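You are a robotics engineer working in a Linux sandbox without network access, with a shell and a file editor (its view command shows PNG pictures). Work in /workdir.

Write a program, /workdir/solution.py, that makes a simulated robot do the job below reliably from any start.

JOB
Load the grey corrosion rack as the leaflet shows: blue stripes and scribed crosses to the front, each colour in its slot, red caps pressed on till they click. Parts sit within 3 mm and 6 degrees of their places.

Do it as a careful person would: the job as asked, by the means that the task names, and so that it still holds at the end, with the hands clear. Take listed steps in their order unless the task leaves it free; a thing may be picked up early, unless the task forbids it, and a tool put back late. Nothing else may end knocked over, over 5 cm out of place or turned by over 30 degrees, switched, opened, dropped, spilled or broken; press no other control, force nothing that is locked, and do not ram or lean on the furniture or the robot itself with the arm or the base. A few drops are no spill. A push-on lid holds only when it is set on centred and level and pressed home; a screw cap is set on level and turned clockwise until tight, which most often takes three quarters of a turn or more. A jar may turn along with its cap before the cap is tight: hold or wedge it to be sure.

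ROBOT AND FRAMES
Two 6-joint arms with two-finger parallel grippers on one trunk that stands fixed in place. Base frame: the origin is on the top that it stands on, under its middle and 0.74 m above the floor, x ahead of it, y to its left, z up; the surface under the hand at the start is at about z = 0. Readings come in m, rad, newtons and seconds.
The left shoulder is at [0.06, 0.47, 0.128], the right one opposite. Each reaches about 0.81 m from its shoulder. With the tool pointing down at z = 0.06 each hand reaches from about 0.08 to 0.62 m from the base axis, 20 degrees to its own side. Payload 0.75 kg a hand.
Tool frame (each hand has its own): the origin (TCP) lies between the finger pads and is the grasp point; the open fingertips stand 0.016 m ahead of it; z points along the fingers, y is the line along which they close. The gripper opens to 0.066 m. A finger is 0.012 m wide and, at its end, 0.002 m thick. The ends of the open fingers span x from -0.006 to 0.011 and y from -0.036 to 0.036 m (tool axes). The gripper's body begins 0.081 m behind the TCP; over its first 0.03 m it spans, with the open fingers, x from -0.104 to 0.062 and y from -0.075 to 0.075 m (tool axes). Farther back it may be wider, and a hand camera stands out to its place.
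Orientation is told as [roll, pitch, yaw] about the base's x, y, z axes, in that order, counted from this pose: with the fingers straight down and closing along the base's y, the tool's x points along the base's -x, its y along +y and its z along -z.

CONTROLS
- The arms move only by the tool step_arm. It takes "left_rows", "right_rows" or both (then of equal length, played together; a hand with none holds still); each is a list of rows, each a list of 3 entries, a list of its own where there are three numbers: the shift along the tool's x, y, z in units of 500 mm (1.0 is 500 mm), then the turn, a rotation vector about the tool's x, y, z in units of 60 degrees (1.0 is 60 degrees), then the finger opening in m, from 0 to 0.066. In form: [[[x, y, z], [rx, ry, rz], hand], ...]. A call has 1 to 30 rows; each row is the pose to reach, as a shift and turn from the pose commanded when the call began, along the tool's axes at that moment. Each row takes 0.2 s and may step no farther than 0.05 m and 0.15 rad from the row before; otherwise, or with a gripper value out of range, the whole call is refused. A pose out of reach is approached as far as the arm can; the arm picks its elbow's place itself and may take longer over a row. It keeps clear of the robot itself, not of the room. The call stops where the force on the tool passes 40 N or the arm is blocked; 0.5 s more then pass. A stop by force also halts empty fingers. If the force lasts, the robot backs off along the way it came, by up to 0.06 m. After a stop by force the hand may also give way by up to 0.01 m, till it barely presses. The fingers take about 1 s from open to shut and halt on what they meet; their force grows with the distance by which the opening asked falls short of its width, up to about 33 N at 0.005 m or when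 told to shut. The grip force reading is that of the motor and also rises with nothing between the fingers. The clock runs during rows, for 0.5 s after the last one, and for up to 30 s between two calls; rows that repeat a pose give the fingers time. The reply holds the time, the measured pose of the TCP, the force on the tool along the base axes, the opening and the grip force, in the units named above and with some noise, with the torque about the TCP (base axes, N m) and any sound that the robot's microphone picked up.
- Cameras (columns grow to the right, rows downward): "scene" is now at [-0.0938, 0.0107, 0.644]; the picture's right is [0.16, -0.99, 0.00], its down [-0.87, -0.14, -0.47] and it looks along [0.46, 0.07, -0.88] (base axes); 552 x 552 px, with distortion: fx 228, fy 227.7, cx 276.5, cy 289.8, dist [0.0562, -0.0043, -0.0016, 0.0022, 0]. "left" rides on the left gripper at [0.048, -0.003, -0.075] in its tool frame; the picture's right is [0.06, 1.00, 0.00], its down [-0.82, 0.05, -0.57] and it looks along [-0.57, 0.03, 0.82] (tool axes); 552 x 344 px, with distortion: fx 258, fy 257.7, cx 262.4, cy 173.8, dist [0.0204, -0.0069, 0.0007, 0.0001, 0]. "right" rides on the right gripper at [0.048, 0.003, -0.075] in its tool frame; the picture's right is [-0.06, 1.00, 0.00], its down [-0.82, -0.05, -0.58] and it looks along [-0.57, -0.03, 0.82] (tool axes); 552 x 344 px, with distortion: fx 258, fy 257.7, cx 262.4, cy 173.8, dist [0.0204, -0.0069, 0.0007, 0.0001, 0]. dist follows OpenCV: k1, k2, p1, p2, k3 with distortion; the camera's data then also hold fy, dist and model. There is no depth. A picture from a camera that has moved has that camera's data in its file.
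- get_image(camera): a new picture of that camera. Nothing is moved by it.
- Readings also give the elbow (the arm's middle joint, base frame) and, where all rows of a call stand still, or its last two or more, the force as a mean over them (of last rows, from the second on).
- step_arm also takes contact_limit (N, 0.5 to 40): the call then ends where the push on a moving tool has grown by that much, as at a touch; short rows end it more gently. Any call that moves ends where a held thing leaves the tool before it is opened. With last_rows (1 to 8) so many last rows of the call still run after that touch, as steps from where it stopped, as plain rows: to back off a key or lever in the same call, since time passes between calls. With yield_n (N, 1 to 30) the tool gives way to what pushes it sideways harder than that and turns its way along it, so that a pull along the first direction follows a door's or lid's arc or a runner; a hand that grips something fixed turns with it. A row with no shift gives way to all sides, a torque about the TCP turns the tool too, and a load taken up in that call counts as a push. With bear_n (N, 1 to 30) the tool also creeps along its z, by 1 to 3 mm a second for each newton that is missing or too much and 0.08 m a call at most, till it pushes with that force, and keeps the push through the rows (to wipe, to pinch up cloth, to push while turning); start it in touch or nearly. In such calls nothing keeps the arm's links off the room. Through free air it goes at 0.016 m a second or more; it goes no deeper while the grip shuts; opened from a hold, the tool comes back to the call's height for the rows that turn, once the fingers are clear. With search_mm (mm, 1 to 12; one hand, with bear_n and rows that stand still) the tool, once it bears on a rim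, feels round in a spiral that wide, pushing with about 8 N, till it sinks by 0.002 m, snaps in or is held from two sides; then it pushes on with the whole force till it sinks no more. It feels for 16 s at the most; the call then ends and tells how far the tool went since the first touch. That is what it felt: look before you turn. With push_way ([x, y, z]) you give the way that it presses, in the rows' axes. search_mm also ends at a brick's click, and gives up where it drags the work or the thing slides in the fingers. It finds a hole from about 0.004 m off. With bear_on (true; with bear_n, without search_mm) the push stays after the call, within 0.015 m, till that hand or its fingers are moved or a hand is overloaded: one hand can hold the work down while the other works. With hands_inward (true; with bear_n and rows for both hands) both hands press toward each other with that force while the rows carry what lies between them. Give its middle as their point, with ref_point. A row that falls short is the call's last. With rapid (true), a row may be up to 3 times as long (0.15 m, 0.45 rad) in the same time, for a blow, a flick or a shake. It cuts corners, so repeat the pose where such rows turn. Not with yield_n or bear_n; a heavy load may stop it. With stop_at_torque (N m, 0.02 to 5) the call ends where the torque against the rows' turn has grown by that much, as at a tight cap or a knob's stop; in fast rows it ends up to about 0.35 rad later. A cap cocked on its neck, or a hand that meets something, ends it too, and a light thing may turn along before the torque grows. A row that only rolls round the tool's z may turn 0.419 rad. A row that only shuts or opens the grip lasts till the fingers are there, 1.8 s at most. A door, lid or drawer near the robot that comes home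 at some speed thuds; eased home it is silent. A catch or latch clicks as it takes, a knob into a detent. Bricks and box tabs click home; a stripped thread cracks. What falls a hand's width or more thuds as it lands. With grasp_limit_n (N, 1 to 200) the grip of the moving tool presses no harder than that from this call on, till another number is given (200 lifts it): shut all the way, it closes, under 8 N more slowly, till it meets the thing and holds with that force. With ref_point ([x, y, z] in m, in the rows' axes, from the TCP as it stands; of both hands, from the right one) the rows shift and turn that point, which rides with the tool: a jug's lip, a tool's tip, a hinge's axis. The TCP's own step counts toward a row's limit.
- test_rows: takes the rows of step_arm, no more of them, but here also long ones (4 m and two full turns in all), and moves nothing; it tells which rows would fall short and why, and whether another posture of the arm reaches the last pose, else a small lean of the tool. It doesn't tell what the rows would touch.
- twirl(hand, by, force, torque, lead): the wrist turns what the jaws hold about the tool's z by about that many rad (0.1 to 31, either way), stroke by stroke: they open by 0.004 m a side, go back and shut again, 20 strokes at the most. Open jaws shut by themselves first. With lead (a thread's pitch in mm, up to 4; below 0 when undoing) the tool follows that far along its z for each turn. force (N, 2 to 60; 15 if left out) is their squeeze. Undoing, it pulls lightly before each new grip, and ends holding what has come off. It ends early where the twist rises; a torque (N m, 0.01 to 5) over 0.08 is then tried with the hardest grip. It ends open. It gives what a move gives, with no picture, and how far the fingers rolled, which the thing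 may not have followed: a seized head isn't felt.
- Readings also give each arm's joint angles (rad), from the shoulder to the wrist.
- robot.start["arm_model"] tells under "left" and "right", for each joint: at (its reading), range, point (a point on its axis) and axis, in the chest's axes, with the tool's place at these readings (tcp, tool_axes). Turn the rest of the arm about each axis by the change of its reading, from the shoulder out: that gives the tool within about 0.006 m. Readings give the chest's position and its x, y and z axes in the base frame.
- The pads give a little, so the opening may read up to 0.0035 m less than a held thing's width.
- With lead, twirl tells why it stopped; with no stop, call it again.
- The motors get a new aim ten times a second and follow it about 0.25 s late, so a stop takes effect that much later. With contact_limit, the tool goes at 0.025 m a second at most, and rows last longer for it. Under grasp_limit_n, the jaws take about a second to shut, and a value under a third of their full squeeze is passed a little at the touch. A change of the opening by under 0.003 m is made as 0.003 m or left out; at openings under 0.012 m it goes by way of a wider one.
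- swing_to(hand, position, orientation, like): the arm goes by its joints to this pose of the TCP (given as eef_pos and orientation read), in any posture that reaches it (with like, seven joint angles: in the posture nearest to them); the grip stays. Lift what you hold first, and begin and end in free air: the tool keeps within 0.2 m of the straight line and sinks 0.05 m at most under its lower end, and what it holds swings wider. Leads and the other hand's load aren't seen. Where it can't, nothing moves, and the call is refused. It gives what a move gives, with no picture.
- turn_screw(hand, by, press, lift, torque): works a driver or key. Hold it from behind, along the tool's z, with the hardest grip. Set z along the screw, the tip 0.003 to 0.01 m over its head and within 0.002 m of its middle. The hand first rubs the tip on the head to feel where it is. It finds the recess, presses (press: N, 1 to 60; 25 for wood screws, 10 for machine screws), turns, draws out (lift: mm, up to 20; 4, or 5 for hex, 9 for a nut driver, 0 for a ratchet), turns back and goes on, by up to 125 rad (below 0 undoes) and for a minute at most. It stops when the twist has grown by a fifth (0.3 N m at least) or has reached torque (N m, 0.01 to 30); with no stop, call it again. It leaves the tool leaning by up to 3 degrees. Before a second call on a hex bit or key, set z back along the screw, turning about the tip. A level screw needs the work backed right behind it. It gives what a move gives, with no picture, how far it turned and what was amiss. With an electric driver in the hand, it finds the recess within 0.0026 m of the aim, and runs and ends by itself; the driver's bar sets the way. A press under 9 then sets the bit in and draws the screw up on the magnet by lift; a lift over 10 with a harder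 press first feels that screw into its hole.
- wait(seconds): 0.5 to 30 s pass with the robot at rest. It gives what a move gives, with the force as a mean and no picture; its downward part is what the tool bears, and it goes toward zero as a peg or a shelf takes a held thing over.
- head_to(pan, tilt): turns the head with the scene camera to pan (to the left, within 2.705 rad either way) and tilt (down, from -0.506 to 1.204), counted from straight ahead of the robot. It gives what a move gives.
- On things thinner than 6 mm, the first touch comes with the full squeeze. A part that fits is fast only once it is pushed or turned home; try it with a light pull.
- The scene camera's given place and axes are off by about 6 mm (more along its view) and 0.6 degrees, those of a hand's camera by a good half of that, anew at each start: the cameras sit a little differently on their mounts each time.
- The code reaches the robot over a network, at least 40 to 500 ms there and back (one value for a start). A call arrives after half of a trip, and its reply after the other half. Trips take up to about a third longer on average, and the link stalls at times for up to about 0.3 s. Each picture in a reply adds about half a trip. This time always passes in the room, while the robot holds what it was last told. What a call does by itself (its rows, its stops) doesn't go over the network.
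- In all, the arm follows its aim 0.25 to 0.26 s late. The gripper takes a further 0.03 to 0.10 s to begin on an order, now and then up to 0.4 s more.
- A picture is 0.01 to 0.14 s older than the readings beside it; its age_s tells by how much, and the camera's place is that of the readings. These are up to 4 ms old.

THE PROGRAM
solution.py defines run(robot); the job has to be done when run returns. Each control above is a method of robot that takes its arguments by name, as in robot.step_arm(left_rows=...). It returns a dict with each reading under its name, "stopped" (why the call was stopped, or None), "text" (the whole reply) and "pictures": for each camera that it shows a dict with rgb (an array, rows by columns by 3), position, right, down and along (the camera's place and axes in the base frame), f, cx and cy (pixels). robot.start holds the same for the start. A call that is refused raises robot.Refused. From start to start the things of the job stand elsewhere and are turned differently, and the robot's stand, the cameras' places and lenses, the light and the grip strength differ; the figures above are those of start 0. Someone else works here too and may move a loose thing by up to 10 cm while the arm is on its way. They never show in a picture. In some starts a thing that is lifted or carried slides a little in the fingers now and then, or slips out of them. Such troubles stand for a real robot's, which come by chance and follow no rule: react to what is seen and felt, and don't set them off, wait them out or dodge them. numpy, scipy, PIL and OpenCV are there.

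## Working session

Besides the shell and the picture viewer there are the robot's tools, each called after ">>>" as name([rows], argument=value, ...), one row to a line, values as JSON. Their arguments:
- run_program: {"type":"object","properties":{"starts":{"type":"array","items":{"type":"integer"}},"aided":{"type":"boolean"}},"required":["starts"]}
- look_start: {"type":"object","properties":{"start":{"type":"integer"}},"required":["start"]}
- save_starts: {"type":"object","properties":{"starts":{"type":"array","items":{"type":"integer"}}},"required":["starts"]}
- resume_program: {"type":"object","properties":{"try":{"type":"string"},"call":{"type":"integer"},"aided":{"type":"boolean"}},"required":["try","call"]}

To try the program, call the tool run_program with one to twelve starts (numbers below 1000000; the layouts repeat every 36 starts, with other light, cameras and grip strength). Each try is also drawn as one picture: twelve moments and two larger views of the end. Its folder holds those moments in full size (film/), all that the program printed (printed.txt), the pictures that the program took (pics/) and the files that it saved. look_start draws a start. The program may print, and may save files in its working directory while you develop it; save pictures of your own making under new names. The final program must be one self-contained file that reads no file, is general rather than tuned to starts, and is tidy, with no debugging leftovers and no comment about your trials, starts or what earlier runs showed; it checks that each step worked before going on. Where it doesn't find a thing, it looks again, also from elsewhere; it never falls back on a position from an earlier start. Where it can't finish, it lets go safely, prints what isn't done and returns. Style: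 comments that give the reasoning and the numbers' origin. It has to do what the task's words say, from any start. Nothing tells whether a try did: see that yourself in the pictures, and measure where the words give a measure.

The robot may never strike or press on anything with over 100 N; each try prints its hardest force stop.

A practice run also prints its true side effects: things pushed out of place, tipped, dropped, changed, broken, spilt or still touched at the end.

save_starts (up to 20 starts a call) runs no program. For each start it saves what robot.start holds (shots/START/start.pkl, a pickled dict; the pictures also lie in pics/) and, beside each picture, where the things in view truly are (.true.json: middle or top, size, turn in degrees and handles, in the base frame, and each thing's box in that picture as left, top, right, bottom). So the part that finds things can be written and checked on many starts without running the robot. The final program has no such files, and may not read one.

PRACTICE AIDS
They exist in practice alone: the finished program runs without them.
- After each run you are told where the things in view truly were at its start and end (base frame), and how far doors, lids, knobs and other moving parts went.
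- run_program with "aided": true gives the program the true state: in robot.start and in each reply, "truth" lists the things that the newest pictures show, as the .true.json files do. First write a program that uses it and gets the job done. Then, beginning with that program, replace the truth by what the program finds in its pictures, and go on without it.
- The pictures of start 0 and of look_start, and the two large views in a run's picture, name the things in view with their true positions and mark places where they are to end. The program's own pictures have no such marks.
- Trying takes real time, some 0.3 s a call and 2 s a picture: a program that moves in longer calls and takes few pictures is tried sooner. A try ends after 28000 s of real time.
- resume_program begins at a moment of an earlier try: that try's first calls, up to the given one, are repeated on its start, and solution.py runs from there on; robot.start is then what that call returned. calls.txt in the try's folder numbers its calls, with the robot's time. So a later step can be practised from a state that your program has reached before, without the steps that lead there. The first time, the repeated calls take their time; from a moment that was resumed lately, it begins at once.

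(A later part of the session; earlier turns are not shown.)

```bash
cd /workdir && cat src/p7_bench.py | head -300
```

```text
from p6_plan import *


# ----------------------------------------------------------------------------------------------
# The bench: what is known of it, and how the robot looks at it and moves over it
# ----------------------------------------------------------------------------------------------

FOUND = 0.45            # share of a model's edge points that must lie on edges in the picture
CERTAIN = 0.62          # a share that the edges of other things do not reach by chance
SURE = 0.65             # score of recognise(): true finds reach 0.8 to 2, chance ones about 0.4
SCENE_DOUBT = 8 * MM    # the scene camera has 3 mm a pixel, and is corrected on the rack alone
TALLEST = 0.12          # a tube in the tray
# Expected size of the errors of an arm: joint offsets, flex, camera mount, base.
ERROR_SPREAD = np.r_[[0.03] * 6, np.array([1, 1, 2, 10, 10, 1]) * 1e-3, [3 * MM] * 3, [0.006] * 3, [1.5 * MM] * 3]



class Bench:
    def __init__(self, robot):
        self.robot = robot
        self.arms = [Arm(robot, hand) for hand in SIDE]
        self.things, self.mounts = [], Thing(MOUNTS, STANDING)
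        self.lost = []          # things that are not where they were thought to be
        self.floor = TALLEST    # while some thing's place is unknown, the hands keep above this
        self.scene_error = np.zeros(6)
        self.table_colour = {}
        self.sources = []       # the seats in which the parts come

    def all(self, kind):
        return [thing for thing in self.things if thing.kind is kind]

    def occupant(self, seat):
        return next((thing for thing in self.things if thing.seat is seat), None)

    def other(self, arm):
        return self.arms[arm is self.arms[0]]

    def resting(self):
        return [t for t in self.things if not isinstance(t.carrier, Arm)]

    def obstacles(self):
        return self.resting() + [self.mounts]

    # ---- moving ------------------------------------------------------------------------------

    def room(self, arm, *others):
        """What the arm has to keep clear of, with the other arm also in these postures."""
        other = self.other(arm)
        limbs = [part for q in (other.q, *others) for part in body(other, q)]
        return Room(self.obstacles() + limbs + [other.held] * bool(other.held), self.floor)

    def anchor_arms(self):
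        """A stop of either arm changes the commanded poses of both. Returns whether there was one."""
        stopped = not all(arm.anchored for arm in self.arms)
        for arm in self.arms * stopped:
            arm.anchor(arm.q)
        return stopped

    def travel(self, arm, goal, first=True):
        """If there is no free way, the arm backs out, and then the other one makes room."""
        arm.watching = False
        if np.abs(goal - arm.q).max() < 0.02:
            return
        corners = route(arm, goal, self.room(arm))
        if corners is None:
            arm.follow(next(escapes(arm, self.room(arm)), [arm.q]), rest=False)
            corners = route(arm, goal, self.room(arm))
        if corners is None and first:
            self.travel(self.other(arm), parked(self.other(arm)), first=False)
            corners = route(arm, goal, self.room(arm))
        if corners is None:
            raise Trouble(f"the {arm.hand} arm has no free way")
        arm.glide(corners)

    def park(self, *arms):
        for arm in arms or sorted(self.arms, key=lambda a: -a.T[1, 3] * SIDE[a.hand]):
            self.travel(arm, parked(arm))

    def face(self, arm, points, distances, elevation, ways=(), busy=(), stay=0.0, used=()):
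        """Bring the hand's camera to where it sees the points, looking down at about that angle
        and towards one of these headings, and from none of the places `used` already. The other
        arm is going to be in the postures `busy`."""
        other = self.other(arm)
        middle, room = points.mean(0), self.room(arm, *ladder(other, other.q)[::-3], *busy)
        sight = Room([t for t in self.obstacles() if t.kind is not MOUNTS]
                     + [part for q in busy[-1:] or [None] for part in body(other, q)])
        options = [(strain(q) + 0.3 * np.abs(q - arm.q).sum(), q, eye)
                   for q, eye in viewpoints(arm, middle, distances, range(-10, 50, 12), (0, 60, -60))]
        eye = apply(arm.T, CAMERA)
        if stay and angle(middle - eye, arm.T[:3, :3] @ SIGHT) < 0.25 and np.linalg.norm(middle - eye) < 1.2 * max(distances):
            options.append((-stay, arm.q, eye))
        ranked = []
        for cost, q, eye in options:
            cost += ((np.pi / 2 - angle(eye - middle, UP) - elevation * DEG) / 0.25) ** 2
            cost += 10 * np.linalg.norm(eye - middle)
            cost += 6 * min([1 - np.cos(heading(middle - eye) - way) for way in ways], default=0)
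            cost += sum(8 * np.exp(-(angle(eye - middle, place - middle) / 0.3) ** 2) for place in used)
            ranked.append((cost, q, eye))
        best, limit, opening = None, np.inf, arm.gap if arm.held else WIDE_OPEN
        for cost, q, eye in sorted(ranked, key=lambda option: option[0]):
            if cost >= limit:
                break
            if room.spare(arm, q, opening, TRAVEL_ROOM + 5 * MM, arm.held) > TRAVEL_ROOM:
                cost += 10 * (sight.hidden(points, eye) | blind(apply(inv(arm.true_pose(q)), points))).mean()
                best, limit = (q, cost) if cost < limit else (best, limit)
        if best is not None:
            self.travel(arm, best)
            if arm.gap < opening - 4 * MM:
                arm.fingers(opening)
        return best is not None

    # ---- pictures ----------------------------------------------------------------------------

    def view(self, arm=None):
        return self.views([arm])[0]

    def views(self, arms):
        """The joints creep on for a moment after a move, so the readings are taken anew."""
        reply = self.robot.wait(seconds=0.5)
        for arm in self.arms:
            arm.read(reply)
        return [self.picture(arm) for arm in arms]

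    def picture(self, arm):
        """A picture from the arm's camera, or the scene camera, with the camera's true place."""
        name = arm.hand if arm else "scene"
        view = View(self.robot.get_image(camera=name)["pictures"][name])
        limbs = [part for other in self.arms if other is not arm for part in body(other)]
        if arm:
            # The place that comes with the picture is 1 to 2 mm off the TCP's reading in the base
            # frame, so only the camera's direction is taken from it, once.
            if arm.mount is None:
                turn = forward(arm.hand, arm.q)[:3, :3].T @ view.T[:3, :3]
                arm.mount = pose(turn, CAMERA - (0, 3 * MM * SIDE[arm.hand], 0))
            view.T = arm.camera_pose(arm.q)
            view.mask_fingers(arm.T, arm.gap, 2)
            view.limbs = limbs
        else:
            view.T = nudged(view.T, self.scene_error)
            view.free = ~view.covered_by(limbs, 4)
        uv = np.mgrid[0:view.width:8, 0:view.height:8].reshape(2, -1).T
        x, y, _ = view.on_level(uv, 0).T
        bare = (view.sees(uv) & (0.1 < x) & (x < 0.7) & (np.abs(y) < 0.5)
                & ~view.lookup(view.covered_by(self.things + limbs, 6), uv))
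        if bare.sum() > 60 or name not in self.table_colour:
            self.table_colour[name] = np.median(view.lookup(view.rgb, uv[bare] if bare.any() else uv), 0)
        view.set_colours(self.table_colour[name])
        return view

    def align(self, view, base, spread):
        """Correct the camera's place so that the base shows where it is known to be. Far from the
        rack the two arms can disagree by 10 mm, which is too much for the fit alone."""
        T, group = base.T, group_of(base, self.things)
        settle = lambda: fit([view], group, self.things, view.T, spread, (2, 1.5, 1.5))[0]
        share, near = settle(), base.T
        if share < FOUND + 0.1 and len(view.edges_of(base, self.things)[0]) > 60:
            search(view, group, self.things, 15 * MM)
            if settle() < max(share + 0.15, FOUND):
                base.T = near
        view.T = T @ inv(base.T) @ view.T
        base.T = T

    def confirm(self, views, thing, reach):
        """Find a resting thing within reach of where it is thought to be, or leave it there.
        Returns whether it was found, or None if too little of it would show."""
        group, start = group_of(thing, self.things), thing.T
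        shown = [sum(len(view.edges_of(t, self.things)[0]) for t in group) for view in views]
        view = views[np.argmax(shown)]
        if max(shown) < min(40, len(thing.shape.points) / 2):
            return None
        if reach > 3 * MM:
            swivel = np.clip(reach / thing.shape.radius, 0, 0.3)
            round_thing = thing.kind.turned and abs(start[2, 2]) > 0.9
            search(view, group, self.things, reach, [0] if round_thing else np.linspace(-swivel, swivel, 7))
        share = fit(views, group, self.things, at(*thing.middle), ON_LEVEL)[0]
        if share < FOUND or thing.kind in VIVID and coverage(view, thing, self.things) < 0.25:
            thing.T = start
            return False
        thing.doubt = 0.005 * np.linalg.norm(thing.middle - view.eye)
        return True

    # ---- calibration -------------------------------------------------------------------------

    def calibration_postures(self, arm, count):
        """Views of the rack, each chosen to tell the most that the earlier ones have not told."""
        room, options = self.room(arm), []
        for q, _ in viewpoints(arm, self.rack.middle, (0.27, 0.33), (-20, 0, 20, 40), (0, 70, -70, 130, -130)):
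            if room.spare(arm, q, WIDE_OPEN, 0.04) > 0.025:
                camera = lambda e: nudged(arm.true_pose(q, e) @ at(*CAMERA), e[12:18])
                rack = lambda e: camera(e * 0) @ inv(camera(e)) @ self.rack.T
                J = np.array([difference(self.rack.T, rack(e)) for e in np.diag(ERROR_SPREAD) * 1e-3]) * 1e3
                J /= spread(0.5, 0.15)
                options.append((q, J @ J.T))
        known, chosen = np.eye(len(ERROR_SPREAD)), []
        while options and len(chosen) < count:
            q, gain = options.pop(np.argmax([np.linalg.slogdet(known + gain)[1] for _, gain in options]))
            known += gain
            chosen.append(q)
        return sorted(chosen, key=lambda q: q[5])

    def adjust(self, sightings, start):
        """The arms' errors and the rack's place that explain all sightings of the rack best
        (Gauss-Newton in units of the expected sizes; a sighting that is far out counts less)."""
        def unpack(x):
            return (start @ at(x[0] * 0.03, x[1] * 0.03, 0, x[2] * 0.05),
                    dict(zip(self.arms, x[3:].reshape(2, -1) * ERROR_SPREAD)))

        def misses(x):
            rack, errors = unpack(x)
            return np.concatenate([
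                weight @ difference(arm.camera_pose(q, errors[arm]) @ seen, rack)
                for arm, q, seen, weight in sightings])

        x, trust = np.zeros(3 + 2 * len(ERROR_SPREAD)), 1.0
        for _ in range(4):
            miss = misses(x)
            J = np.array([misses(x + step) - miss for step in np.eye(len(x)) * 1e-4]).T / 1e-4
            step = np.linalg.solve((J.T * trust) @ J + np.eye(len(x)), -(J.T * trust) @ miss - x)
            x += step
            trust = np.repeat(1 / (1 + ((miss + J @ step).reshape(-1, 6) ** 2).mean(1) / 4), 6)
        self.rack.T, errors = unpack(x)
        for arm in self.arms:
            arm.errors = errors[arm]
            arm.read(arm.reply)
        return misses(x).reshape(-1, 6)

    def sighting(self, arm, q, view):
        """The rack's pose in the camera's frame, and the weights for it, or None."""
        rack, expected = self.rack, self.rack.T
        view.T = arm.camera_pose(q)
        for yaw in (0, 4, -4, 8, -8):
            search(view, [rack], self.things, 0.06, np.array([yaw - 1, yaw + 1]) * DEG)
            share, information = fit([view], [rack], self.things, rack.T, spread(15, 4), (12, 9, 6, 4, 3, 2, 1.5, 1.5))
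            seen, rack.T = inv(view.T) @ rack.T, expected
            if share > 0.65:
                # The model of the arm is itself good to about 0.25 mm and 0.06 degrees.
                error = np.linalg.inv(information + np.eye(6)) + np.diag(spread(0.25, 0.06) ** 2)
                return arm, q, seen, np.linalg.cholesky(np.linalg.inv(error)).T
        return None

    def calibrate(self):
        """The joints read up to 3 degrees off, but in a way that a few constants describe. These
        follow from looking at the rack in several postures."""
        start, sightings = self.rack.T, []
        for arm in self.arms:
            pending, count = [], len(sightings)
            for q in self.calibration_postures(arm, 7):
                corners = route(arm, q, self.room(arm))
                if corners:
                    arm.glide(corners)
                    arm.relax()
                    view = self.view(arm)
                    pending.append((arm.q, view))
            # Each sighting makes the others easier to find, so those that fail get a second turn.
            for _ in range(2):
                for q, view in list(pending):
                    found = self.sighting(arm, q, view)
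                    if found:
                        sightings.append(found)
                        pending = [entry for entry in pending if entry[1] is not view]
                        if len(sightings) - count in (1, 3):
                            self.adjust(sightings, start)
            if len(sightings) - count < 4:
                raise Trouble(f"the {arm.hand} camera saw too little of the rack")
            self.adjust(sightings, start)
            self.park(arm)
        self.rack.doubt = 1 * MM

    # ---- finding everything ------------------------------------------------------------------

    def add(self, kind, seat=None):
        thing = Thing(kind, STANDING)
        if seat:
            thing.put(seat.pose(), seat.carrier, seat)
            self.sources.append(seat)
        thing.doubt = SCENE_DOUBT
        self.things.append(thing)
        return thing

    def pick_out(self, view, thing):
        """Find the thing in a scene picture; if it does not show clearly, it counts as lost."""
        score, T, carrier = (discover(view, thing, self.things) or [(0, at(x=0.35), None)])[0]
        thing.put(T, carrier)
        if score < SURE:
            self.drop(thing)
        return score

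    def find_rack(self, view):
        self.rack = self.add(RACK)
        if self.pick_out(view, self.rack) < SURE:
            raise Trouble("the rack is not to be seen")
        # The leaflet stands behind the rack; its middle is about 0.27 m back and 0.14 m up.
        leaflet = self.add(LEAFLET)
        recognise(view, leaflet, self.things, view.project(apply(self.rack.T, (0.27, 0, 0.14)))[0], 0.16)
        self.rack.doubt = leaflet.doubt = 0.02

    def find_parts(self, view):
        self.tray = self.add(TRAY)
        for kind, spots, rim in ((ROD, TRAY_RODS, 27.4), (TUBE, TRAY_TUBES, 24.6)):
            for xy in spots:
```

```bash
cd /workdir && cat src/p7_bench.py | tail -n +301
```

```text
                self.add(kind, socket(kind, self.tray, xy, TRAY_TOP, rim))
        self.sources += [socket(FUNNEL, self.tray, xy, TRAY_TOP, 35) for xy in TRAY_FUNNELS]
        self.pick_out(view, self.tray)
        self.stand = self.add(STAND)
        for xy in product(STAND_ROWS, SLOT_Y):
            seat = self.add(PANEL, socket(PANEL, self.stand, xy, 13, 30)).seat
            seat.entries.append(seat.home._replace(local=seat.home.local @ at(yaw=np.pi)))
        self.pick_out(view, self.stand)
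        for kind in (BAR, BAR, FUNNEL, FUNNEL, CAP, CAP):
            self.pick_out(view, self.add(kind))

    def survey(self, tilt):
        self.things, self.lost, self.sources, self.floor = [], [], [], TALLEST
        self.scene_error = np.zeros(6)
        for arm in self.arms:
            arm.errors = np.zeros(len(ERROR_SPREAD))
            arm.anchor(arm.q)
        self.park()
        self.robot.head_to(pan=0.0, tilt=tilt)
        self.find_rack(self.view())
        seen = self.rack.T
        self.calibrate()
        true, self.rack.T, view = self.rack.T, seen, self.view()
        if not self.stayed(view, self.rack):
            raise Trouble("the rack was moved while the arms were measured on it")
        # Correct the scene camera by where the rack truly is (its errors: 6 mm and 0.6 degrees).
        nominal = view.T
        fit([view], [self.rack], self.things, view.T, spread(8, 0.8), (6, 4, 3, 2, 1.5, 1.5), true)
        view.T, self.rack.T = true @ inv(self.rack.T) @ view.T, true
        self.scene_error = difference(nominal, view.T)
        leaflet = self.all(LEAFLET)[0]
        if self.confirm([view], leaflet, 0.03):
            leaflet.doubt = SCENE_DOUBT
        self.find_parts(view)
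        # The scene camera can put a funnel 0.1 m off, so the hands keep high till that is settled.
        for funnel in self.all(FUNNEL):
            if funnel not in self.lost and not self.inspect(funnel):
                self.lose(funnel)
        self.floor = 0.0

    # ---- close looks -------------------------------------------------------------------------

    def update(self, view):
        """Improve the places of all things that show well in a close picture and need it."""
        for thing in self.resting():
            doubt = 0.005 * np.linalg.norm(thing.middle - view.eye)
            inside = view.sees(view.project(apply(thing.T, thing.shape.corners))).mean()
            if doubt < min(0.7 * thing.doubt, 2 * MM) and inside > 0.6 and thing.kind not in (PANEL, LEAFLET):
                self.recheck(view, thing)

    def recheck(self, view, thing):
        """Confirm a thing, and read from the picture what the scene camera could not tell."""
        reach = 2 * thing.doubt + 3 * MM
        if not thing.seat and (thing.kind is CAP or len(thing.kind.rests) > 1 and thing.doubt > SCENE_DOUBT):
            before = thing.T, thing.carrier
            if recognise(view, thing, self.things, view.project(thing.middle)[0], reach) < SURE:
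                thing.put(*before)
                return False
            if not thing.kind.turned:
                thing.T = min(flips(thing), key=lambda T: np.linalg.norm(difference(before[0], T)[3:]))
        elif thing.seat:
            reach = 4 * MM
        if not self.confirm([view], thing, reach):
            return False
        if thing.kind is BAR and not read_stripe(view, thing, self.things):
            thing.doubt = 3 * MM
            return False
        for panel in [t for t in group_of(thing, self.things) if t.kind is PANEL]:
            known = panel.seat and panel.colour != "panel"
            panel.doubt = thing.doubt if known or read_panel(view, panel, self.things) else 3 * MM
        return thing.doubt < 3 * MM

    def nearest_arms(self, point):
        return sorted(self.arms, key=lambda arm: np.linalg.norm(point - shoulder(arm.hand)) + 9 * bool(arm.held))

    def close_views(self, thing):
        """Close pictures of the thing from up to three sides, as many as are asked for."""
        upright, used = thing.kind is STAND or thing.kind is PANEL and thing.seat, []
        # The camera sits 0.09 m behind the fingertips, which have to stay above the floor.
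        distance = max(0.17 + 0.6 * thing.shape.radius, self.floor + 0.12 - self.top(thing))
        for turn in (0, 0.7, -0.7):
            tops = apply(thing.T, thing.shape.corners)
            tops[:, 2] = tops[:, 2].max() + 2 * MM
            for arm in self.nearest_arms(thing.middle):
                way = heading(thing.T[:3, 0] if upright else thing.middle - shoulder(arm.hand)) + turn
                if self.face(arm, tops, (distance, distance + 0.05), 48 if upright else 60, [way], used=used):
                    used.append(apply(arm.T, CAMERA))
                    yield self.view(arm)
                    break

    def spot_nearby(self, view, thing):
        """A loose thing that is not where it was thought to be may still be in the picture."""
        before, middle = (thing.T, thing.carrier), thing.middle
        for score, T, carrier in discover(view, thing, self.things):
            thing.put(T, carrier)
            if score > SURE and np.linalg.norm(thing.middle - middle) < 0.15:
                thing.doubt = SCENE_DOUBT
                return
        thing.put(*before)

    def inspect(self, thing):
        """Look at the thing closely till its place is known well."""
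        subject = self.stand if thing.kind is PANEL and thing.seat and thing.carrier is self.stand else thing
        for view in self.close_views(thing):
            if self.recheck(view, subject) and thing.doubt < 3 * MM:
                self.update(view)
                return True
            if thing.kind in (CAP, FUNNEL) and not thing.seat:
                self.spot_nearby(view, thing)
        return False

    # ---- things that were moved or dropped ---------------------------------------------------

    def lose(self, thing):
        """The thing has to be looked for; it may have been moved along with its tray or stand."""
        for suspect in [thing] + [thing.carrier] * (thing.seat in self.sources):
            if suspect not in self.lost:
                self.lost.append(suspect)

    def drop(self, thing):
        """The thing may be anywhere now."""
        if not thing.astray:
            thing.last_seen = thing.middle
        thing.put(NOWHERE)
        thing.doubt = SCENE_DOUBT
        self.lose(thing)

    def stayed(self, view, thing):
        """Does the scene picture allow that the thing is still in its place?"""
        T, doubt = thing.T, thing.doubt
        found = self.confirm([view], thing, 0)
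        near = np.abs(apply(T, thing.shape.corners) - apply(thing.T, thing.shape.corners)).max() < SCENE_DOUBT
        thing.T, thing.doubt = T, doubt
        return found is None or found and near

    def top(self, thing):
        """The height of the thing with all that it carries."""
        return max([apply(thing.T, thing.shape.corners)[:, 2].max()]
                   + [self.top(t) for t in self.things if t.carrier is thing])

    def relocate(self):
        """Look over the whole bench, then closely at each place where a lost thing may be."""
        self.floor = TALLEST
        self.park()
        view = self.view()
        for thing in self.resting():
            if not thing.seat and thing.kind is not LEAFLET and not self.stayed(view, thing):
                self.lose(thing)
        # Large things first: what stands on one has gone along with it.
        for thing in sorted(self.lost, key=lambda t: -t.shape.radius):
            self.floor = max(map(self.top, self.lost))
            thing.doubt = SCENE_DOUBT
            if thing.astray or not (self.stayed(view, thing) and self.inspect(thing)):
                self.drop(thing)
                if not self.track_down(view, thing):
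                    thing.put(NOWHERE)
            self.lost.remove(thing)
        self.floor = 0.0

    def track_down(self, scene, thing):
        """Look where the thing was last and where the scene camera suggests; then let the hands'
        cameras search the bench."""
        guesses, last, tried = discover(scene, thing, self.things, 5), thing.last_seen, []
        if thing.kind not in GRIPS:
            score = recognise(scene, thing, self.things, scene.project(last)[0], 0.12)
            return self.try_guesses(thing, guesses + [(score, thing.T, None)])

        finds = []

        def follow_up(guesses, spots=()):
            # A vivid part that leans on something matches none of its resting poses well.
            least = SURE * (0.4 if thing.kind in VIVID else 0.7)
            found = [(score, apply(T, thing.shape.middle)) for score, T, _ in guesses if score > least]
            found += [(SURE, spot) for spot in spots]
            for _, spot in sorted(found, key=lambda f: np.linalg.norm((f[1] - last)[:2]) - 0.15 * f[0])[:3 + len(spots)]:
                if all(np.linalg.norm((spot - other)[:2]) > 0.035 for other in tried):
                    tried.append(spot)
                    finds.append((self.look_round(thing, spot), dict(vars(thing))))
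                    if finds[-1][0] > CERTAIN:
                        return True
            return False

        below = np.r_[last[:2], min(last[2], 0.05)]
        homes = [apply(seat.pose(), thing.shape.middle) for seat in thing.haunts if not self.occupant(seat)]
        if follow_up(guesses, [below, *homes]):
            return True
        # From 0.3 m, a picture shows a patch of about 0.2 m between and beyond the fingers.
        spots = [np.array([x, y, 0.03]) for x, y in product((0.18, 0.36, 0.54), np.linspace(-0.54, 0.54, 7))]
        for spot in sorted(spots, key=lambda spot: np.linalg.norm(spot - last)):
            thing.put(NOWHERE)
            arm = self.nearest_arms(spot)[0]
            if self.face(arm, spot[None], (0.26, 0.32), 70) and follow_up(discover(self.view(arm), thing, self.things, 5)):
                return True
        share, state = max(finds, key=lambda find: find[0])
        vars(thing).update(state)
        return share > FOUND

    def look_round(self, thing, spot):
        """Look for a part near the spot from three sides. Returns how well it shows there."""
        thing.put(NOWHERE)
        views = list(self.close_views(Thing(thing.kind, at(*(spot - thing.shape.middle)))))
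        share = self.make_out(views, thing, spot) if views else 0.0
        return share + 0.15 * bool(thing.kind is BAR and share > FOUND and self.inspect(thing))

    def make_out(self, views, thing, spot):
        """Give the part the pose near the spot that the pictures bear out best: in a seat into
        which it may have fallen, resting on a top, or lying anyhow. Returns how well they do."""
        thing.put(NOWHERE)
        # The pictures agree with each other better once the cameras are corrected on something large.
        base = min((self.rack, self.tray, self.stand), key=lambda t: t.shape.distance(apply(inv(t.T), spot[None]))[0])
        if self.confirm(views, base, 0):
            for view in views:
                self.align(view, base, spread(1.0, 0.25))
        haunts = {seat: seat.pose(local) for seat, local in thing.haunts.items() if not self.occupant(seat)}
        resting = [T for view in views for _, T, _ in discover(view, thing, self.things)]
        anyhow = [*haunts.values(), *resting, *locate(views, thing, self.things, spot, haunts.values())]

        def weigh(T, freedom):
            thing.T = T
            if np.linalg.norm((thing.middle - spot)[:2]) > 0.15:
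                return -np.inf, 0.0, NOWHERE
            gain, share = borne_out(views, thing, self.things, freedom)
            # Other things being equal, a part rests on a top, and is the right way up.
            return gain + abs(gain) * (0.15 * (freedom is ON_LEVEL) + 0.05 * thing.T[2, 2]), share, thing.T

        best = lambda: max(results, key=lambda result: result[0])
        results = [weigh(T, spread(4, 8)) for T in anyhow]
        thing.T = best()[2]
        resting.append(laid_down(thing, self.things))
        results += [weigh(T, ON_LEVEL) for T in resting]
        if thing.kind is BAR:
            # Its long edges tell little of which face is up, or of how far along them it lies.
            results += [weigh(best()[2] @ at(y=y * MM), spread(4, 8)) for y in (15, -15, 30, -30)]
            for guess in [guess for T in resting for guess in rolled_over(T, self.things)]:
                thing.T = guess
                search(views[0], [thing], self.things, 0.05)
                results += [weigh(T, ON_LEVEL) for T in (guess, thing.T)]
        _, share, thing.T = best()
        if thing.kind in (PANEL, BAR):
            orient(views, thing, self.things)
        T = unspun(thing.T) if thing.kind.turned else thing.T
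        thing.put(T, support(self.things, apply(T, thing.shape.middle))[0])
        thing.doubt = 3 * MM if thing.kind is BAR else 1.5 * MM
        # A part that stands on end over one of these seats is in it, though maybe not home.
        for seat, home in haunts.items():
            if np.linalg.norm(thing.middle - apply(home, thing.shape.middle)) < 0.03 and abs(T[2, 2]) > 0.5:
                thing.put(home, seat.carrier, seat)
                if thing.off_home(T):
                    thing.T, thing.askew = T, True
        return share

    def try_guesses(self, thing, guesses):
        for score, T, carrier in sorted(guesses, key=lambda guess: -guess[0])[:3]:
            thing.put(T, carrier)
            thing.doubt = 1.5 * SCENE_DOUBT
            if score > 0.7 * SURE and self.inspect(thing):
                return True
        return False
```

```bash
cd /workdir && cat tr.sh m4.py mo.sh; ls runs | tail -12; ./tr.sh 047_start80 480 760 'xxxx' 170 | head -80
```

```text
#!/bin/bash
# tr.sh run from to [grep -v pattern]
awk -v a=$2 -v b=$3 '$1+0>=a && $1+0<=b && $1 ~ /^[0-9]+$/' runs/$1/trace.txt | grep -v "${4:-XXXX}" | sed -E 's/ +/ /g; s/ cpu [0-9.]+//; s/\[ /[/g' | cut -c1-${5:-170}
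import sys
from PIL import Image
ims=[Image.open('runs/%s/ov/%04d.jpg'%(a.split(':')[0],int(a.split(':')[1]))) for a in sys.argv[1:]]
w,h=736,459
W=Image.new('RGB',(2*w,h*((len(ims)+1)//2)))
for i,m in enumerate(ims): m.thumbnail((w,h)); W.paste(m,((i%2)*w,(i//2)*h))
W.save('v/a.png')
#!/bin/bash
python mo.py "$@" | sed -E 's/ +/ /g; s/\[ /[/; s/\. /  /g; s/ +/ /g; s/ x / /; s/ panel//' | cut -c1-120
043_start66
043_start67
044_start66
045_start64
046_start68
046_start69
046_start70
046_start71
047_start74
047_start77
047_start80
047_start83
 480 875 fit stand 1v 0.69 [-0.1 0.7 0.3 -0. -0.1 0.1]
 480 875 fit black panel 1v 0.70 [-1.1 0.4 -0.1 -0. 0.9 -0.1]
 480 875 look_again black panel -> True
 481 877 line [-0.3 -0.9 -1. ] 6mrad gap 28.0 ~
 482 879 line [-0.4 0.4 -0.9] 4mrad gap 28.0 
 483 881 fingers 0 -> 1.0
 484 883 line [-0.3 0.6 -0.7] 5mrad gap 1.0 ~
 485 885 line [-1. -0.9 -1. ] 7mrad gap 1.0 ~
 485 885 INJECT black panel [340. 396. 133.] [-0. -26. 41.]
 486 886 fingers 9 -> 9.9
 487 888 fingers 0 -> 0.0
 487 888 PRINT Trying again, as TEST drop of the panel.
 487 888 RECOVER
 488 889 fingers 0 -> 0.0
 492 900 fit rack 1v 0.95 [-1.2 -0.7 0.1 0. -0. -0. ]
 492 900 fit tray 1v 0.75 [-2.6 -0.5 0. -0. -0. 0. ]
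 492 900 fit stand 1v 0.78 [-0.7 -1.6 -0. 0. -0. -0.5]
 492 900 recognise black panel 0.23 [345.8 14.8 24. ] [-0.5 0.8 0. ]
 492 900 recognise black panel 0.90 [437.9 475.3 1. ] [-0.7 -0.7 -0. ]
 492 900 recognise black panel 0.63 [407.1 262.5 24. ] [0.1 -1. 0. ]
 492 900 recognise black panel 0.63 [408.2 48.2 24. ] [0. 1. -0.]
 492 900 recognise black panel 0.72 [810.8 315.7 1. ] [0. 1. -0.]
 494 907 fingers 66 -> 65.9
 502 919 recognise black panel 1.28 [381.2 339.6 1. ] [0. 1. -0.]
 502 919 recognise black panel 0.79 [382.7 237.7 24. ] [1. -0. 0.]
 502 919 recognise black panel 0.42 [388.3 160.8 24. ] [0.6 -0.8 0. ]
 502 919 recognise black panel 0.91 [368. 470.3 1. ] [-0. -1. -0.]
 502 919 recognise black panel 0.71 [360.1 230.1 24. ] [1. 0. 0.]
 502 919 recognise black panel 0.76 [363.8 243.1 24. ] [1. 0. 0.]
 502 919 recognise black panel 0.29 [354.6 276.9 24. ] [-1. -0. -0.]
 502 919 recognise black panel 0.69 [444.9 177.4 24. ] [-0.3 0.9 -0. ]
 502 919 make_out black panel 0.77 [340. 393.9 68.7] [0.04, -0.0, 1.0]
 502 919 look_round black panel -> 0.77
 502 919 track_down black panel -> True
 502 919 relocate -> None
 502 919 choose 
 502 919 MOVE left black panel [339. 481. 14.] -> [347. 65. 30.] cost 0.9 (g0.0 pick 0.1 put 0.7) slant 0 cam high open 28 depth 9 q [0. -0.1 2.2 -0. 1. 1.6] [-0.9 0.6 1.
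 504 942 fingers 28 -> 28.0
 507 944 fit stand 1v 0.62 [-0.5 1.3 -0.1 -0. -0.1 0. ]
 507 944 fit black panel 1v 0.73 [0.7 0.1 -0. -0. -1.3 -0.7]
 507 944 look_again black panel -> True
 508 947 line [-0.5 -0.7 1. ] 8mrad gap 28.0 ~
 509 949 line [-0.9 0.4 0.6] 3mrad gap 28.0 
 510 950 fingers 0 -> 1.0
 511 953 line [-0. 0.1 -1. ] 4mrad gap 1.0 ~
 512 954 line [-0.2 0.8 -0.7] 1mrad gap 1.0 ~
 512 954 INJECT black panel [338. 482. 112.] [1. 1. 20.]
 513 955 fingers 9 -> 9.9
 514 957 fingers 0 -> 0.0
 514 957 PRINT Trying again, as TEST drop of the panel.
 514 957 RECOVER
 515 958 fingers 0 -> 0.0
 519 969 fit rack 1v 0.95 [-1.2 -0.7 0.1 0. -0. -0. ]
 519 969 fit tray 1v 0.75 [-2.6 -0.5 0. -0. -0. 0. ]
 519 969 fit stand 1v 0.78 [-1.3 0. -0. 0. -0. -0.5]
 519 969 fit black panel 1v 0.81 [-0.8 -2.5 -0. 0. 0. 1.3]
 519 969 recognise black panel 0.59 [302.8 66.2 24. ] [0.6 -0.8 -0. ]
 519 969 recognise black panel 0.78 [410.4 545.6 1. ] [-0.8 -0.6 0. ]
 519 969 recognise black panel 0.66 [407.2 262.1 24. ] [0.1 -1. 0. ]
 519 969 recognise black panel 0.60 [409.5 49.2 24. ] [0. 1. 0.]
 521 976 fingers 66 -> 65.9
 529 988 recognise black panel 0.90 [354.5 425.9 1. ] [0.1 1. -0. ]
 529 988 recognise black panel 0.55 [365.6 351.1 1. ] [-0.1 1. -0. ]
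 529 988 recognise black panel 0.83 [423.5 248.2 24. ] [0.3 -1. -0. ]
 529 988 recognise black panel 0.83 [445.1 176.4 24. ] [-0.3 1. 0. ]
 529 988 recognise black panel 0.00 [454.8 -109.4 1. ] [-0.2 1. 0. ]
 529 988 make_out black panel 0.69 [334.9 474.9 58. ] [-0.07, -0.22, 0.97] seat askew
 529 988 look_round black panel -> 0.69
 529 988 track_down black panel -> True
 529 988 relocate -> None
 529 988 choose 
 529 988 MOVE left black panel [337. 483. 22.] -> [347. 65. 30.] cost 0.9 (g0.1 pick 0.1 put 0.7) slant 10 cam low open 28 depth 9 q [-0. -0.2 2.3 0. 1. 1.5] [-0.8 0.5 1.
 531 1007 fingers 28 -> 28.0
 534 1011 fit stand 1v 0.51 [-0.1 0.5 -0. -0. 0. 0.2]
 534 1011 fit black panel 1v 0.70 [-0.4 -0.1 -0. -0.1 0.6 0.8]
 534 1011 look_again black panel -> True
 535 1013 line [0.1 0.2 -0.1] 1mrad gap 28.0 ~
 536 1015 line [-0.1 0.4 0. ] 6mrad gap 28.0 
 537 1017 fingers 0 -> 1.0
 538 1019 line [-0.7 -0.1 -0.5] 4mrad gap 1.0 ~
```

```bash
cd /workdir && cat src/p2_arm.py
```

```text
from p1_geometry import *


# ----------------------------------------------------------------------------------------------
# Moving one arm precisely in spite of its soft joints
# ----------------------------------------------------------------------------------------------

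# Each joint behaves like a spring with dry friction: it rests below its aim in proportion to the
# gravity torque, and trails it by a fixed band in the direction in which it last turned. The
# figures (rad per N m, rad) come from comparing aims with joint readings.
SAG = np.array([0, 2.25, 1.7, 0, 4, 0]) * 1e-3
BAND = np.array([2, 4, 6.5, 3, 3.5, 3]) * 1e-3
BAND_PER_TORQUE = np.array([0, 1.1, 0, 0, 0, 0]) * 1e-3
STIFFNESS = np.array([43, 265, 227, 10.45, 37.1, 10.4])       # N m per rad
WIDE_OPEN = 0.066
CAUGHT = 2              # a held thing that stops the arm so often is caught, and must not be dragged on


class Arm:
    def __init__(self, robot, hand):
        self.robot, self.hand = robot, hand
        # Calibration: joint offsets, joint flex per N m, camera mount error, shift of the base.
        self.errors = np.zeros(21)
        self.held, self.grasp, self.load, self.clicked = None, None, 0.0, False
        self.watching = False               # whether its camera is trained on the other hand's work
        self.stops = 0                      # how often it was stopped since it last took something
        self.trim = np.zeros((2, 6))        # what this arm's sag and bands differ by from the above
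        self.mount = None                   # the camera's nominal pose in the tool frame
        self.tied = np.eye(4)               # error of the tool's pose when the held thing was measured
        self.read(robot.start)
        self.aim, self.opening, self.anchored = self.q.copy(), WIDE_OPEN, False

    def read(self, reply):
        """Take in the readings. The TCP's pose has more digits than the joints, so use both."""
        get = lambda name: np.array(reply[f"{self.hand}_{name}"], float)
        q = get("joint angles")[[0, 1, 3, 4, 5, 6]] * JOINT_SIGN[self.hand]
        R = Rotation.from_euler("xyz", get("orientation")).as_matrix() @ FINGERS_DOWN
        T = forward(self.hand, q)
        weight = 1 / np.repeat([1e-4, 4e-4], 3)
        miss = np.r_[get("eef_pos") - T[:3, 3], vector_of(R @ T[:3, :3].T)] * weight
        J = jacobian(self.hand, q) * weight[:, None]
        self.q = q + np.linalg.solve(J.T @ J + np.eye(6) / 5e-4 ** 2, J.T @ miss)
        self.T, self.gap, self.reply = self.true_pose(self.q), float(get("opening")), reply
        self.clicked |= any(word in str(reply.get("heard")) for word in ("snap", "click"))

    def true_pose(self, q, errors=None):
        """Where the TCP truly is at these joint readings."""
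        e = self.errors if errors is None else errors
        flex = e[6:12] * gravity_torque(self.hand, q, self.load)
        return shifted(forward(self.hand, q + e[:6] + flex), e[18:21])

    def camera_pose(self, q, errors=None):
        e = self.errors if errors is None else errors
        return nudged(self.true_pose(q, e) @ self.mount, e[12:18])

    def solutions(self, T, margin=0.08):
        """Joint readings at which the TCP truly is at T."""
        e = self.errors
        found = [q - e[:6] for q in postures(self.hand, shifted(T, -e[18:21]))]
        return [q - e[6:12] * gravity_torque(self.hand, q, self.load) for q in found
                if np.all(q > JOINT_LOW + margin) and np.all(q < JOINT_HIGH - margin)]

    def solve(self, T, near):
        found = [q for q in self.solutions(T, 0.02) if np.abs(q - near).max() < 1.0]
        if not found:
            raise Trouble(f"the {self.hand} arm cannot reach that far")
        return min(found, key=lambda q: np.abs(q - near).sum())

    def lag(self, q):
        """Where the joints rest relative to their aim, and the friction band round that."""
        torque = gravity_torque(self.hand, q)
        extra = (gravity_torque(self.hand, q, self.load) - torque) / STIFFNESS
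        return self.trim + [SAG * torque + extra, BAND + BAND_PER_TORQUE * np.abs(torque)]

    def command(self, control, aim, **arguments):
        try:
            reply = control(**arguments)
        except self.robot.Refused as refusal:
            raise Trouble(f"a move of the {self.hand} arm was refused: {refusal}") from None
        self.read(reply)
        why = reply["stopped"] or "out of reach" in reply["text"] and "a row was out of its reach"
        self.aim, self.anchored = aim, not why
        if why:
            self.aim, self.stops = self.q - self.lag(self.q)[0], self.stops + 1
            raise Trouble(f"the {self.hand} arm was stopped: {why}")

    def send(self, aims, opening=None, **options):
        """Take the motors through the given aims. A row may go 0.05 m and 0.15 rad."""
        def rows_between(a, b):
            if not exceeds(difference(forward(self.hand, a), forward(self.hand, b)), 48, 8.3):
                return [b]
            return rows_between(a, (a + b) / 2) + rows_between((a + b) / 2, b)

        aims = [q for pair in zip([self.aim] + aims, aims) for q in rows_between(*pair)]
        self.opening = self.opening if opening is None else opening
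        for k in range(0, len(aims), 30):
            start, part = forward(self.hand, self.aim), aims[k:k + 30]
            steps = [difference(start, forward(self.hand, q)) for q in part]
            rows = [[list(x[:3] / 0.5), list(x[3:] / (60 * DEG)), float(self.opening)] for x in steps]
            self.command(self.robot.step_arm, part[-1], **{self.hand + "_rows": rows}, **options)

    def follow(self, path, rest=True, learn=False):
        """Lead each joint along the path by its friction band. To rest, the aims then go back to
        the middle of the bands, where the joints do not creep on. What a move through free air
        misses by can serve to trim sag and bands."""
        before, lead, aims = self.q, np.zeros(6), []
        for q in path:
            sag, band = self.lag(q)
            lead, before = np.clip(lead + (q - before) / 0.0015, -1, 1), q
            aims.append(q - sag + band * lead)
        self.send(aims + [aims[-1], aims[-1], path[-1] - sag] * rest)
        if learn:
            miss = np.clip(self.q - path[-1], -0.006, 0.006)
            self.trim = np.clip(self.trim + 0.2 * miss * [np.abs(lead), -lead], [-1.5 * BAND, -0.5 * BAND], 1.5 * BAND)

    def line(self, T, step=0.012, point=(0, 0, 0), **options):
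        """Straight to T, in steps of at most `step` a row that shorten towards the end.
        Shoulder and elbow jump rather than turn by less than 3 or 4 mrad; so they then stay as
        they are, and the wrist brings `point` (tool axes) over its place instead."""
        x = difference(self.T, T)
        rows = int(max(np.linalg.norm(x[:3]) / step, np.linalg.norm(x[3:]) / 0.08) * 1.4) + 1
        path = [self.q]
        for s in np.arange(1, rows + 1) / rows:
            path.append(self.solve(nudged(self.T, x * (1 - (1 - s) ** 1.4)), path[-1]))
        path = np.array(path[1:])
        still = np.abs(path - self.q).max(0) < (0, 0.003, 0.004, 0, 0, 0)
        if still.any():
            J = jacobian(self.hand, self.q)
            J[:3] += np.cross(J[3:].T, self.T[:3, :3] @ point).T
            J /= np.array([0.3 * MM, 0.3 * MM, 2 * MM, 0.01, 0.01, 0.01])[:, None]
            left_out = (path - self.q)[:, still]
            path[:, ~still] += np.linalg.lstsq(J[:, ~still], J[:, still] @ left_out.T, rcond=0.01)[0].T
            path[:, still] -= left_out
        self.follow(path, **options)

    def settle(self, T, points, tolerance, slack):
        """Go to T, and again till these points (tool axes) are over their places. A height that
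        is within the slack is kept, so that the coarse shoulder need not move once more.
        Returns False if the hand has come down on something; in free air it ends 5 mm high at most."""
        rise = 0.0
        for attempt in range(5):
            self.line(shifted(T, UP * rise), point=np.mean(points, 0), learn=True)
            miss = apply(self.T, points) - apply(T, points)
            if miss[:, 2].mean() > 8 * MM:
                return False
            level = abs(miss[:, 2].mean()) < slack
            if level and np.hypot(*miss.T[:2]).max() < tolerance * (1 + attempt / 4):
                break
            rise = miss[:, 2].mean() * level
        return True

    def glide(self, corners):
        """Through free air, straight in joint space from each of the postures to the next."""
        path = [self.q]
        for a, b in zip([self.q] + corners, corners):
            poses = [forward(self.hand, q) for q in np.linspace(a, b, 6)]
            steps = np.array([difference(*pair) for pair in zip(poses, poses[1:])]).reshape(-1, 2, 3)
            # The lead over friction takes up some of the way that a row may go.
            rows = int(5 * (np.linalg.norm(steps, axis=2) / (0.038, 0.125)).max()) + 1
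            shares = (np.arange(rows + 1) + 0.5) / rows if rows > 2 else np.arange(1, rows + 1) / rows
            path += [a + (b - a) * share for share in shares.clip(0, 1)]
        self.follow(path[1:], rest=False)
        if np.linalg.norm(self.T[:3, 3] - self.true_pose(path[-1])[:3, 3]) > 0.008:
            self.anchor(self.solve(self.true_pose(path[-1]), self.q))

    def wipe(self, step):
        """Bear down lightly on what lies just below the hand, and then move along this step."""
        path = [self.solve(shifted(self.T, step * share), self.q) for share in np.linspace(-0.3, 1, 28).clip(0)]
        self.send([q - self.lag(q)[0] for q in path], bear_n=6, push_way=list(-self.T[2, :3]))
        self.anchor(self.q)

    def anchor(self, q):
        """Rows count from the pose last commanded, which is unknown at the start and after a stop.
        A swing to a posture close by makes it known."""
        aim = q - self.lag(q)[0]
        T = forward(self.hand, aim)
        self.command(self.robot.swing_to, aim, hand=self.hand, position=list(T[:3, 3]),
                     orientation=list(Rotation.from_matrix(T[:3, :3] @ FINGERS_DOWN).as_euler("xyz")),
                     like=list(np.insert(aim * JOINT_SIGN[self.hand], 2, 0.0)))

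    def fingers(self, opening, **options):
        self.send([self.aim] * 2, opening, **options)

    def pinch(self, force):
        """Let the fingertips down onto the top just below them, and shut them there."""
        rows, self.opening = [[[0, 0, 0], [0, 0, 0], opening] for opening in [self.opening] * 8 + [0.0] * 3], 0.0
        self.command(self.robot.step_arm, self.aim, **{self.hand + "_rows": rows},
                     bear_n=6, push_way=list(-self.T[2, :3]), grasp_limit_n=force)
        self.anchor(self.q)

    def grips(self, width):
        """The pads give, so the opening reads about 1 mm less than the width of what they hold.
        A gap of one and a half panels means that two were caught together."""
        return abs(self.gap + 0.7 * MM - width) < min(2.5 * MM, 0.6 * width) and self.gap > 0.5 * MM

    def relax(self):
        """Aim at where the arm is, so that it neither presses nor springs when it lets go."""
        self.send([self.q - self.lag(self.q)[0]])
```

```bash
cd /workdir && ./tr.sh 047_start80 538 830 ' line \| fingers ' 150 | head -120
```

```text
 542 1025 fit rack 2v 0.87 [-0.2 -0.1 -0.4 0. 0. 0. ]
 542 1025 fit rack 1v 0.91 [-0.2 -0. 1. -0.1 -0. -0. ]
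 542 1025 fit rack 1v 0.91 [-0.1 -0.2 0.3 0. 0. 0. ]
 542 1025 fit black panel 2v 0.84 [-0.9 0.1 1.1 -0.1 0.3 0.4]
 542 1025 fit black panel 2v 0.84 [-1. 0.1 -0.9 -0.1 0.3 0.4]
 542 1025 fit black panel 2v 0.37 [0.2 -0.1 0.3 0.6 0.1 0.3]
 542 1025 fit black panel 2v 0.40 [-0.1 0. 0.1 -0.5 0.4 -0.3]
 542 1025 fit black panel 2v 0.64 [-0.8 0.2 0.2 -0.1 0.3 0. ]
 542 1025 fit black panel 2v 0.84 [0.4 0.1 -3.4 -0.1 -2.7 0.3]
 542 1025 fit black panel 2v 0.55 [-0.9 -0.3 -0. 0.3 1.6 1.2]
 542 1025 measure_held -> False
 552 1042 fit rack 2v 0.83 [0.1 -0.1 0.3 -0. 0. -0. ]
 552 1042 fit rack 1v 0.78 [0.1 0.1 0.5 0. -0.1 -0.1]
 552 1042 fit rack 1v 0.87 [-0.1 -0.1 0.1 -0. 0. 0. ]
 552 1042 fit black panel 2v 0.77 [0.1 -0. -0.6 0.3 -0. 0. ]
 552 1042 fit black panel 2v 0.77 [0.1 -0. -0.6 0.3 -0. 0. ]
 552 1042 fit black panel 2v 0.35 [-1.6 0.1 -0.3 -0.1 2.2 -0.1]
 552 1042 fit black panel 2v 0.39 [-0.2 -0.1 -1.5 -1. 1.5 -0.1]
 552 1042 fit black panel 2v 0.61 [-0. -0. -1.6 0.1 -1.5 -0. ]
 552 1042 fit black panel 2v 0.60 [1.8 -0. -1.5 0.1 -5.8 -0. ]
 552 1042 fit black panel 2v 0.41 [-0.2 -0. -1.1 -0.9 2.8 0. ]
 552 1042 measure_held -> False
 558 1050 fit rack 2v 0.85 [0.1 0. 0. -0. -0. 0. ]
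 558 1050 fit rack 1v 0.87 [-0.3 -0.5 0.9 0. 0. -0. ]
 558 1050 fit rack 1v 0.88 [-0.1 -0.1 0.2 -0. 0. 0. ]
 558 1050 fit black panel 2v 0.82 [2.2 -0.7 -0.7 -0.1 -3.5 -1.4]
 558 1050 fit black panel 2v 0.61 [0.7 -0.2 -0.8 -0.3 -1.2 0.3]
 558 1050 sits black panel 0.82 askew False cross [nan, 2.57]
 558 1050 verify black panel -> None
 558 1050 choose 
 558 1050 MOVE left green panel [282. 300. 14.] -> [348. 124. 30.] cost 0.8 (g0.0 pick 0.0 put 0.7) slant 0 cam high open 28 depth 9 q [-0.6 -0.1 2.2 
 562 1057 fit stand 1v 0.77 [-0.2 -1. 0.2 -0.1 0. -0. ]
 562 1057 fit green panel 1v 0.92 [0.1 0.4 -0.1 -0.1 -0.4 0.2]
 562 1057 look_again green panel -> True
 567 1066 INJECT green panel [283. 302. 117.] [2. 4. 24.]
 569 1069 PRINT Trying again, as TEST drop of the panel.
 569 1069 RECOVER
 574 1081 fit rack 1v 0.94 [-1. -0.7 0.1 0. -0. -0. ]
 574 1081 fit tray 1v 0.76 [-2.6 -0.5 0. -0. -0. 0. ]
 574 1081 fit stand 1v 0.78 [-0.9 -1.3 -0. -0. -0. -0.5]
 574 1081 fit black panel 1v 0.79 [-1. -2.5 -0. 0. 0. 1.4]
 584 1099 recognise green panel 0.41 [315.6 244.4 24. ] [-1. -0.1 0. ]
 584 1099 make_out green panel 0.84 [282.7 291. 59.8] [0.03, -0.24, 0.97] seat askew
 584 1099 look_round green panel -> 0.84
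 584 1099 track_down green panel -> True
 584 1099 relocate -> None
 584 1099 choose 
 584 1099 MOVE left green panel [278. 358. 14.] -> [348. 124. 30.] cost 0.8 (g0.0 pick 0.1 put 0.7) slant 0 cam high open 28 depth 9 q [-0.5 -0.2 2.3 
 589 1118 fit stand 1v 0.62 [-1.1 2.7 0. -0. -0. 0.4]
 589 1118 fit green panel 1v 0.68 [0.2 0.3 -0. -0.1 -0.4 -0. ]
 589 1118 look_again green panel -> True
 597 1132 fit rack 2v 0.84 [-0.1 -0.8 -0.4 -0. 0.1 0.1]
 597 1132 fit rack 1v 0.81 [-0.4 -0.1 0.6 -0. -0. 0. ]
 597 1132 fit rack 1v 0.88 [-0.2 -0.3 0.5 -0. 0. 0.1]
 597 1132 fit green panel 2v 0.73 [-3. -0. 0.4 0.1 0.2 0.4]
 597 1132 fit green panel 2v 0.74 [-1. -0. 0.3 0.1 0.2 0.4]
 597 1132 fit green panel 2v 0.29 [-0.9 -0.3 0.1 0.1 -1.4 -0.1]
 597 1132 fit green panel 2v 0.28 [0.3 0.2 -0.2 0.3 -0.3 0.5]
 597 1132 fit green panel 2v 0.59 [-1.5 0.1 -1.6 0.2 2.4 0.3]
 597 1132 fit green panel 2v 0.50 [-0.3 -0.4 -1. -0.4 -0.6 0.6]
 597 1132 fit green panel 2v 0.44 [-3.1 -0.6 -1. -0.5 3.9 0.3]
 597 1132 measure_held -> False
 604 1143 fit rack 2v 0.80 [-0.2 -0.2 -0. 0. 0.2 -0.1]
 604 1143 fit rack 1v 0.76 [0.3 -0.1 0.2 0. -0.1 -0.1]
 604 1143 fit rack 1v 0.87 [-0.1 -0.3 0.5 -0. 0.1 -0. ]
 604 1143 fit green panel 2v 0.72 [-0.6 0.1 -0.6 -0. 0.3 0.1]
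 604 1143 fit green panel 2v 0.67 [1.6 0. 0.1 -0.1 -1.6 0. ]
 604 1143 fit green panel 2v 0.42 [0.2 0. 2.2 0.1 0.7 -0.4]
 604 1143 fit green panel 2v 0.40 [-0. -0.2 -0.2 -0.2 1.3 -0.1]
 604 1143 fit green panel 2v 0.46 [0.5 0. -2.1 0.9 0.5 0.3]
 604 1143 fit green panel 2v 0.64 [-2.7 0.2 -1.5 0.4 6.1 0.1]
 604 1143 fit green panel 2v 0.63 [-1.1 0.2 -2.2 0.2 3.8 0.1]
 604 1143 measure_held -> False
 610 1151 fit rack 2v 0.84 [-0.1 0.3 -0.2 -0. -0. -0.1]
 610 1151 fit rack 1v 0.85 [-0.4 -0.4 0.5 0.1 0.1 0. ]
 610 1151 fit rack 1v 0.87 [-0.3 -0.2 0.2 -0. 0.1 -0. ]
 610 1151 fit green panel 2v 0.59 [-0.5 -1. -0.5 -2.2 0.2 0. ]
 610 1151 fit green panel 2v 0.50 [0.7 -1.3 0.3 0.2 -1.1 0.5]
 610 1151 sits green panel 0.59 askew False cross [0.17, 0.89]
 610 1151 verify green panel -> None
 610 1151 choose 
 610 1151 MOVE left yellow panel [344. 304. 14.] -> [348. 184. 29.] cost 3.3 (g0.0 pick 0.1 put 3.3) slant 0 cam high open 28 depth 5 q [-0.5 0. 2. -0
 615 1164 fit stand 1v 0.63 [-1.2 -0.3 -0.3 0.1 -0. 0.7]
 615 1164 fit yellow panel 1v 0.77 [0. 0.2 -0. -0.1 -0.3 -0.2]
 615 1164 look_again yellow panel -> True
 623 1175 fit rack 2v 0.84 [0.1 -0.1 0. 0. -0.1 0.3]
 623 1175 fit rack 1v 0.75 [-0.1 -0.1 0.6 0. -0. -0. ]
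 623 1175 fit rack 1v 0.87 [0.1 -0.3 -0.1 -0.1 0. -0. ]
 623 1175 fit yellow panel 2v 0.72 [-3. 0.1 0.8 -0.1 0.1 0.1]
 623 1175 fit yellow panel 2v 0.72 [1. 0.1 0.8 -0.1 0.1 0.1]
 623 1175 fit yellow panel 2v 0.34 [-1.3 0.3 -1.2 0.9 0.2 -0.1]
 623 1175 fit yellow panel 2v 0.27 [0.4 -0.2 -0. -0.5 -3.5 -0. ]
 623 1175 fit yellow panel 2v 0.73 [-0.9 0.1 -4. -0.2 3. 0.1]
 623 1175 fit yellow panel 2v 0.48 [1.1 -0.2 1.8 -0.1 -1.2 0.7]
 623 1175 fit yellow panel 2v 0.44 [-0.4 -0.3 1.1 0.4 0.1 -0.1]
 623 1175 measure_held -> False
 630 1187 fit rack 2v 0.78 [-0.1 -0.1 0.2 0. -0. -0.1]
 630 1187 fit rack 1v 0.73 [-0.1 -0.2 0.4 0. -0. 0. ]
 630 1187 fit rack 1v 0.88 [0.1 -0.3 0. -0.1 0. -0. ]
 630 1187 fit yellow panel 2v 0.75 [-0. -0. -0.7 0.7 0.3 0.2]
 630 1187 fit yellow panel 2v 0.76 [-0. -0. 1.3 0.7 0.3 0.2]
 630 1187 fit yellow panel 2v 0.38 [1.4 -0.3 1.3 0.2 -2.8 -0.2]
 630 1187 fit yellow panel 2v 0.48 [0.3 -0.3 -0.2 0.3 -2.5 -0.4]
 630 1187 fit yellow panel 2v 0.59 [-2. 0.2 -2.1 0.5 2.9 -0.2]
 630 1187 fit yellow panel 2v 0.71 [-3.3 -0. -4.6 0.5 6.8 0. ]
 630 1187 fit yellow panel 2v 0.39 [0.3 0.5 -2. -0. 1.4 -0.1]
 630 1187 measure_held -> False
 636 1195 fit rack 2v 0.83 [-0.1 0.4 -0. -0. -0.1 -0.1]
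 636 1195 fit rack 1v 0.80 [0. 0. 0.8 0. -0. -0. ]
 636 1195 fit rack 1v 0.87 [0.1 -0.2 -0.1 -0.1 0. -0.1]
 636 1195 fit yellow panel 2v 0.70 [0.1 -1.2 -0.3 -1. -0.5 1.1]
 636 1195 fit yellow panel 2v 0.48 [1. -1.2 0.9 0. -1.7 1. ]
 636 1195 sits yellow panel 0.70 askew False cross [1.31, 3.03]
 636 1195 verify yellow panel -> None
 636 1195 choose 
 636 1195 MOVE left green panel [281. 302. 23.] -> [281. 4. 30.] cost 0.4 (g0.2 pick 0.0 put 0.1) slant 20 cam low open 28 depth 15 q [-0.6 -0.1 2.2 -
 641 1204 fit stand 1v 0.58 [-1. -0.5 0.1 -0. -0. 0.9]
 641 1204 fit green panel 1v 0.67 [-1.1 0.4 -0.2 -0. 1. 0. ]
 641 1204 look_again green panel -> True
 650 1218 fit rack 2v 0.76 [0.5 -0.3 0.3 0. -0.1 -0.2]
```

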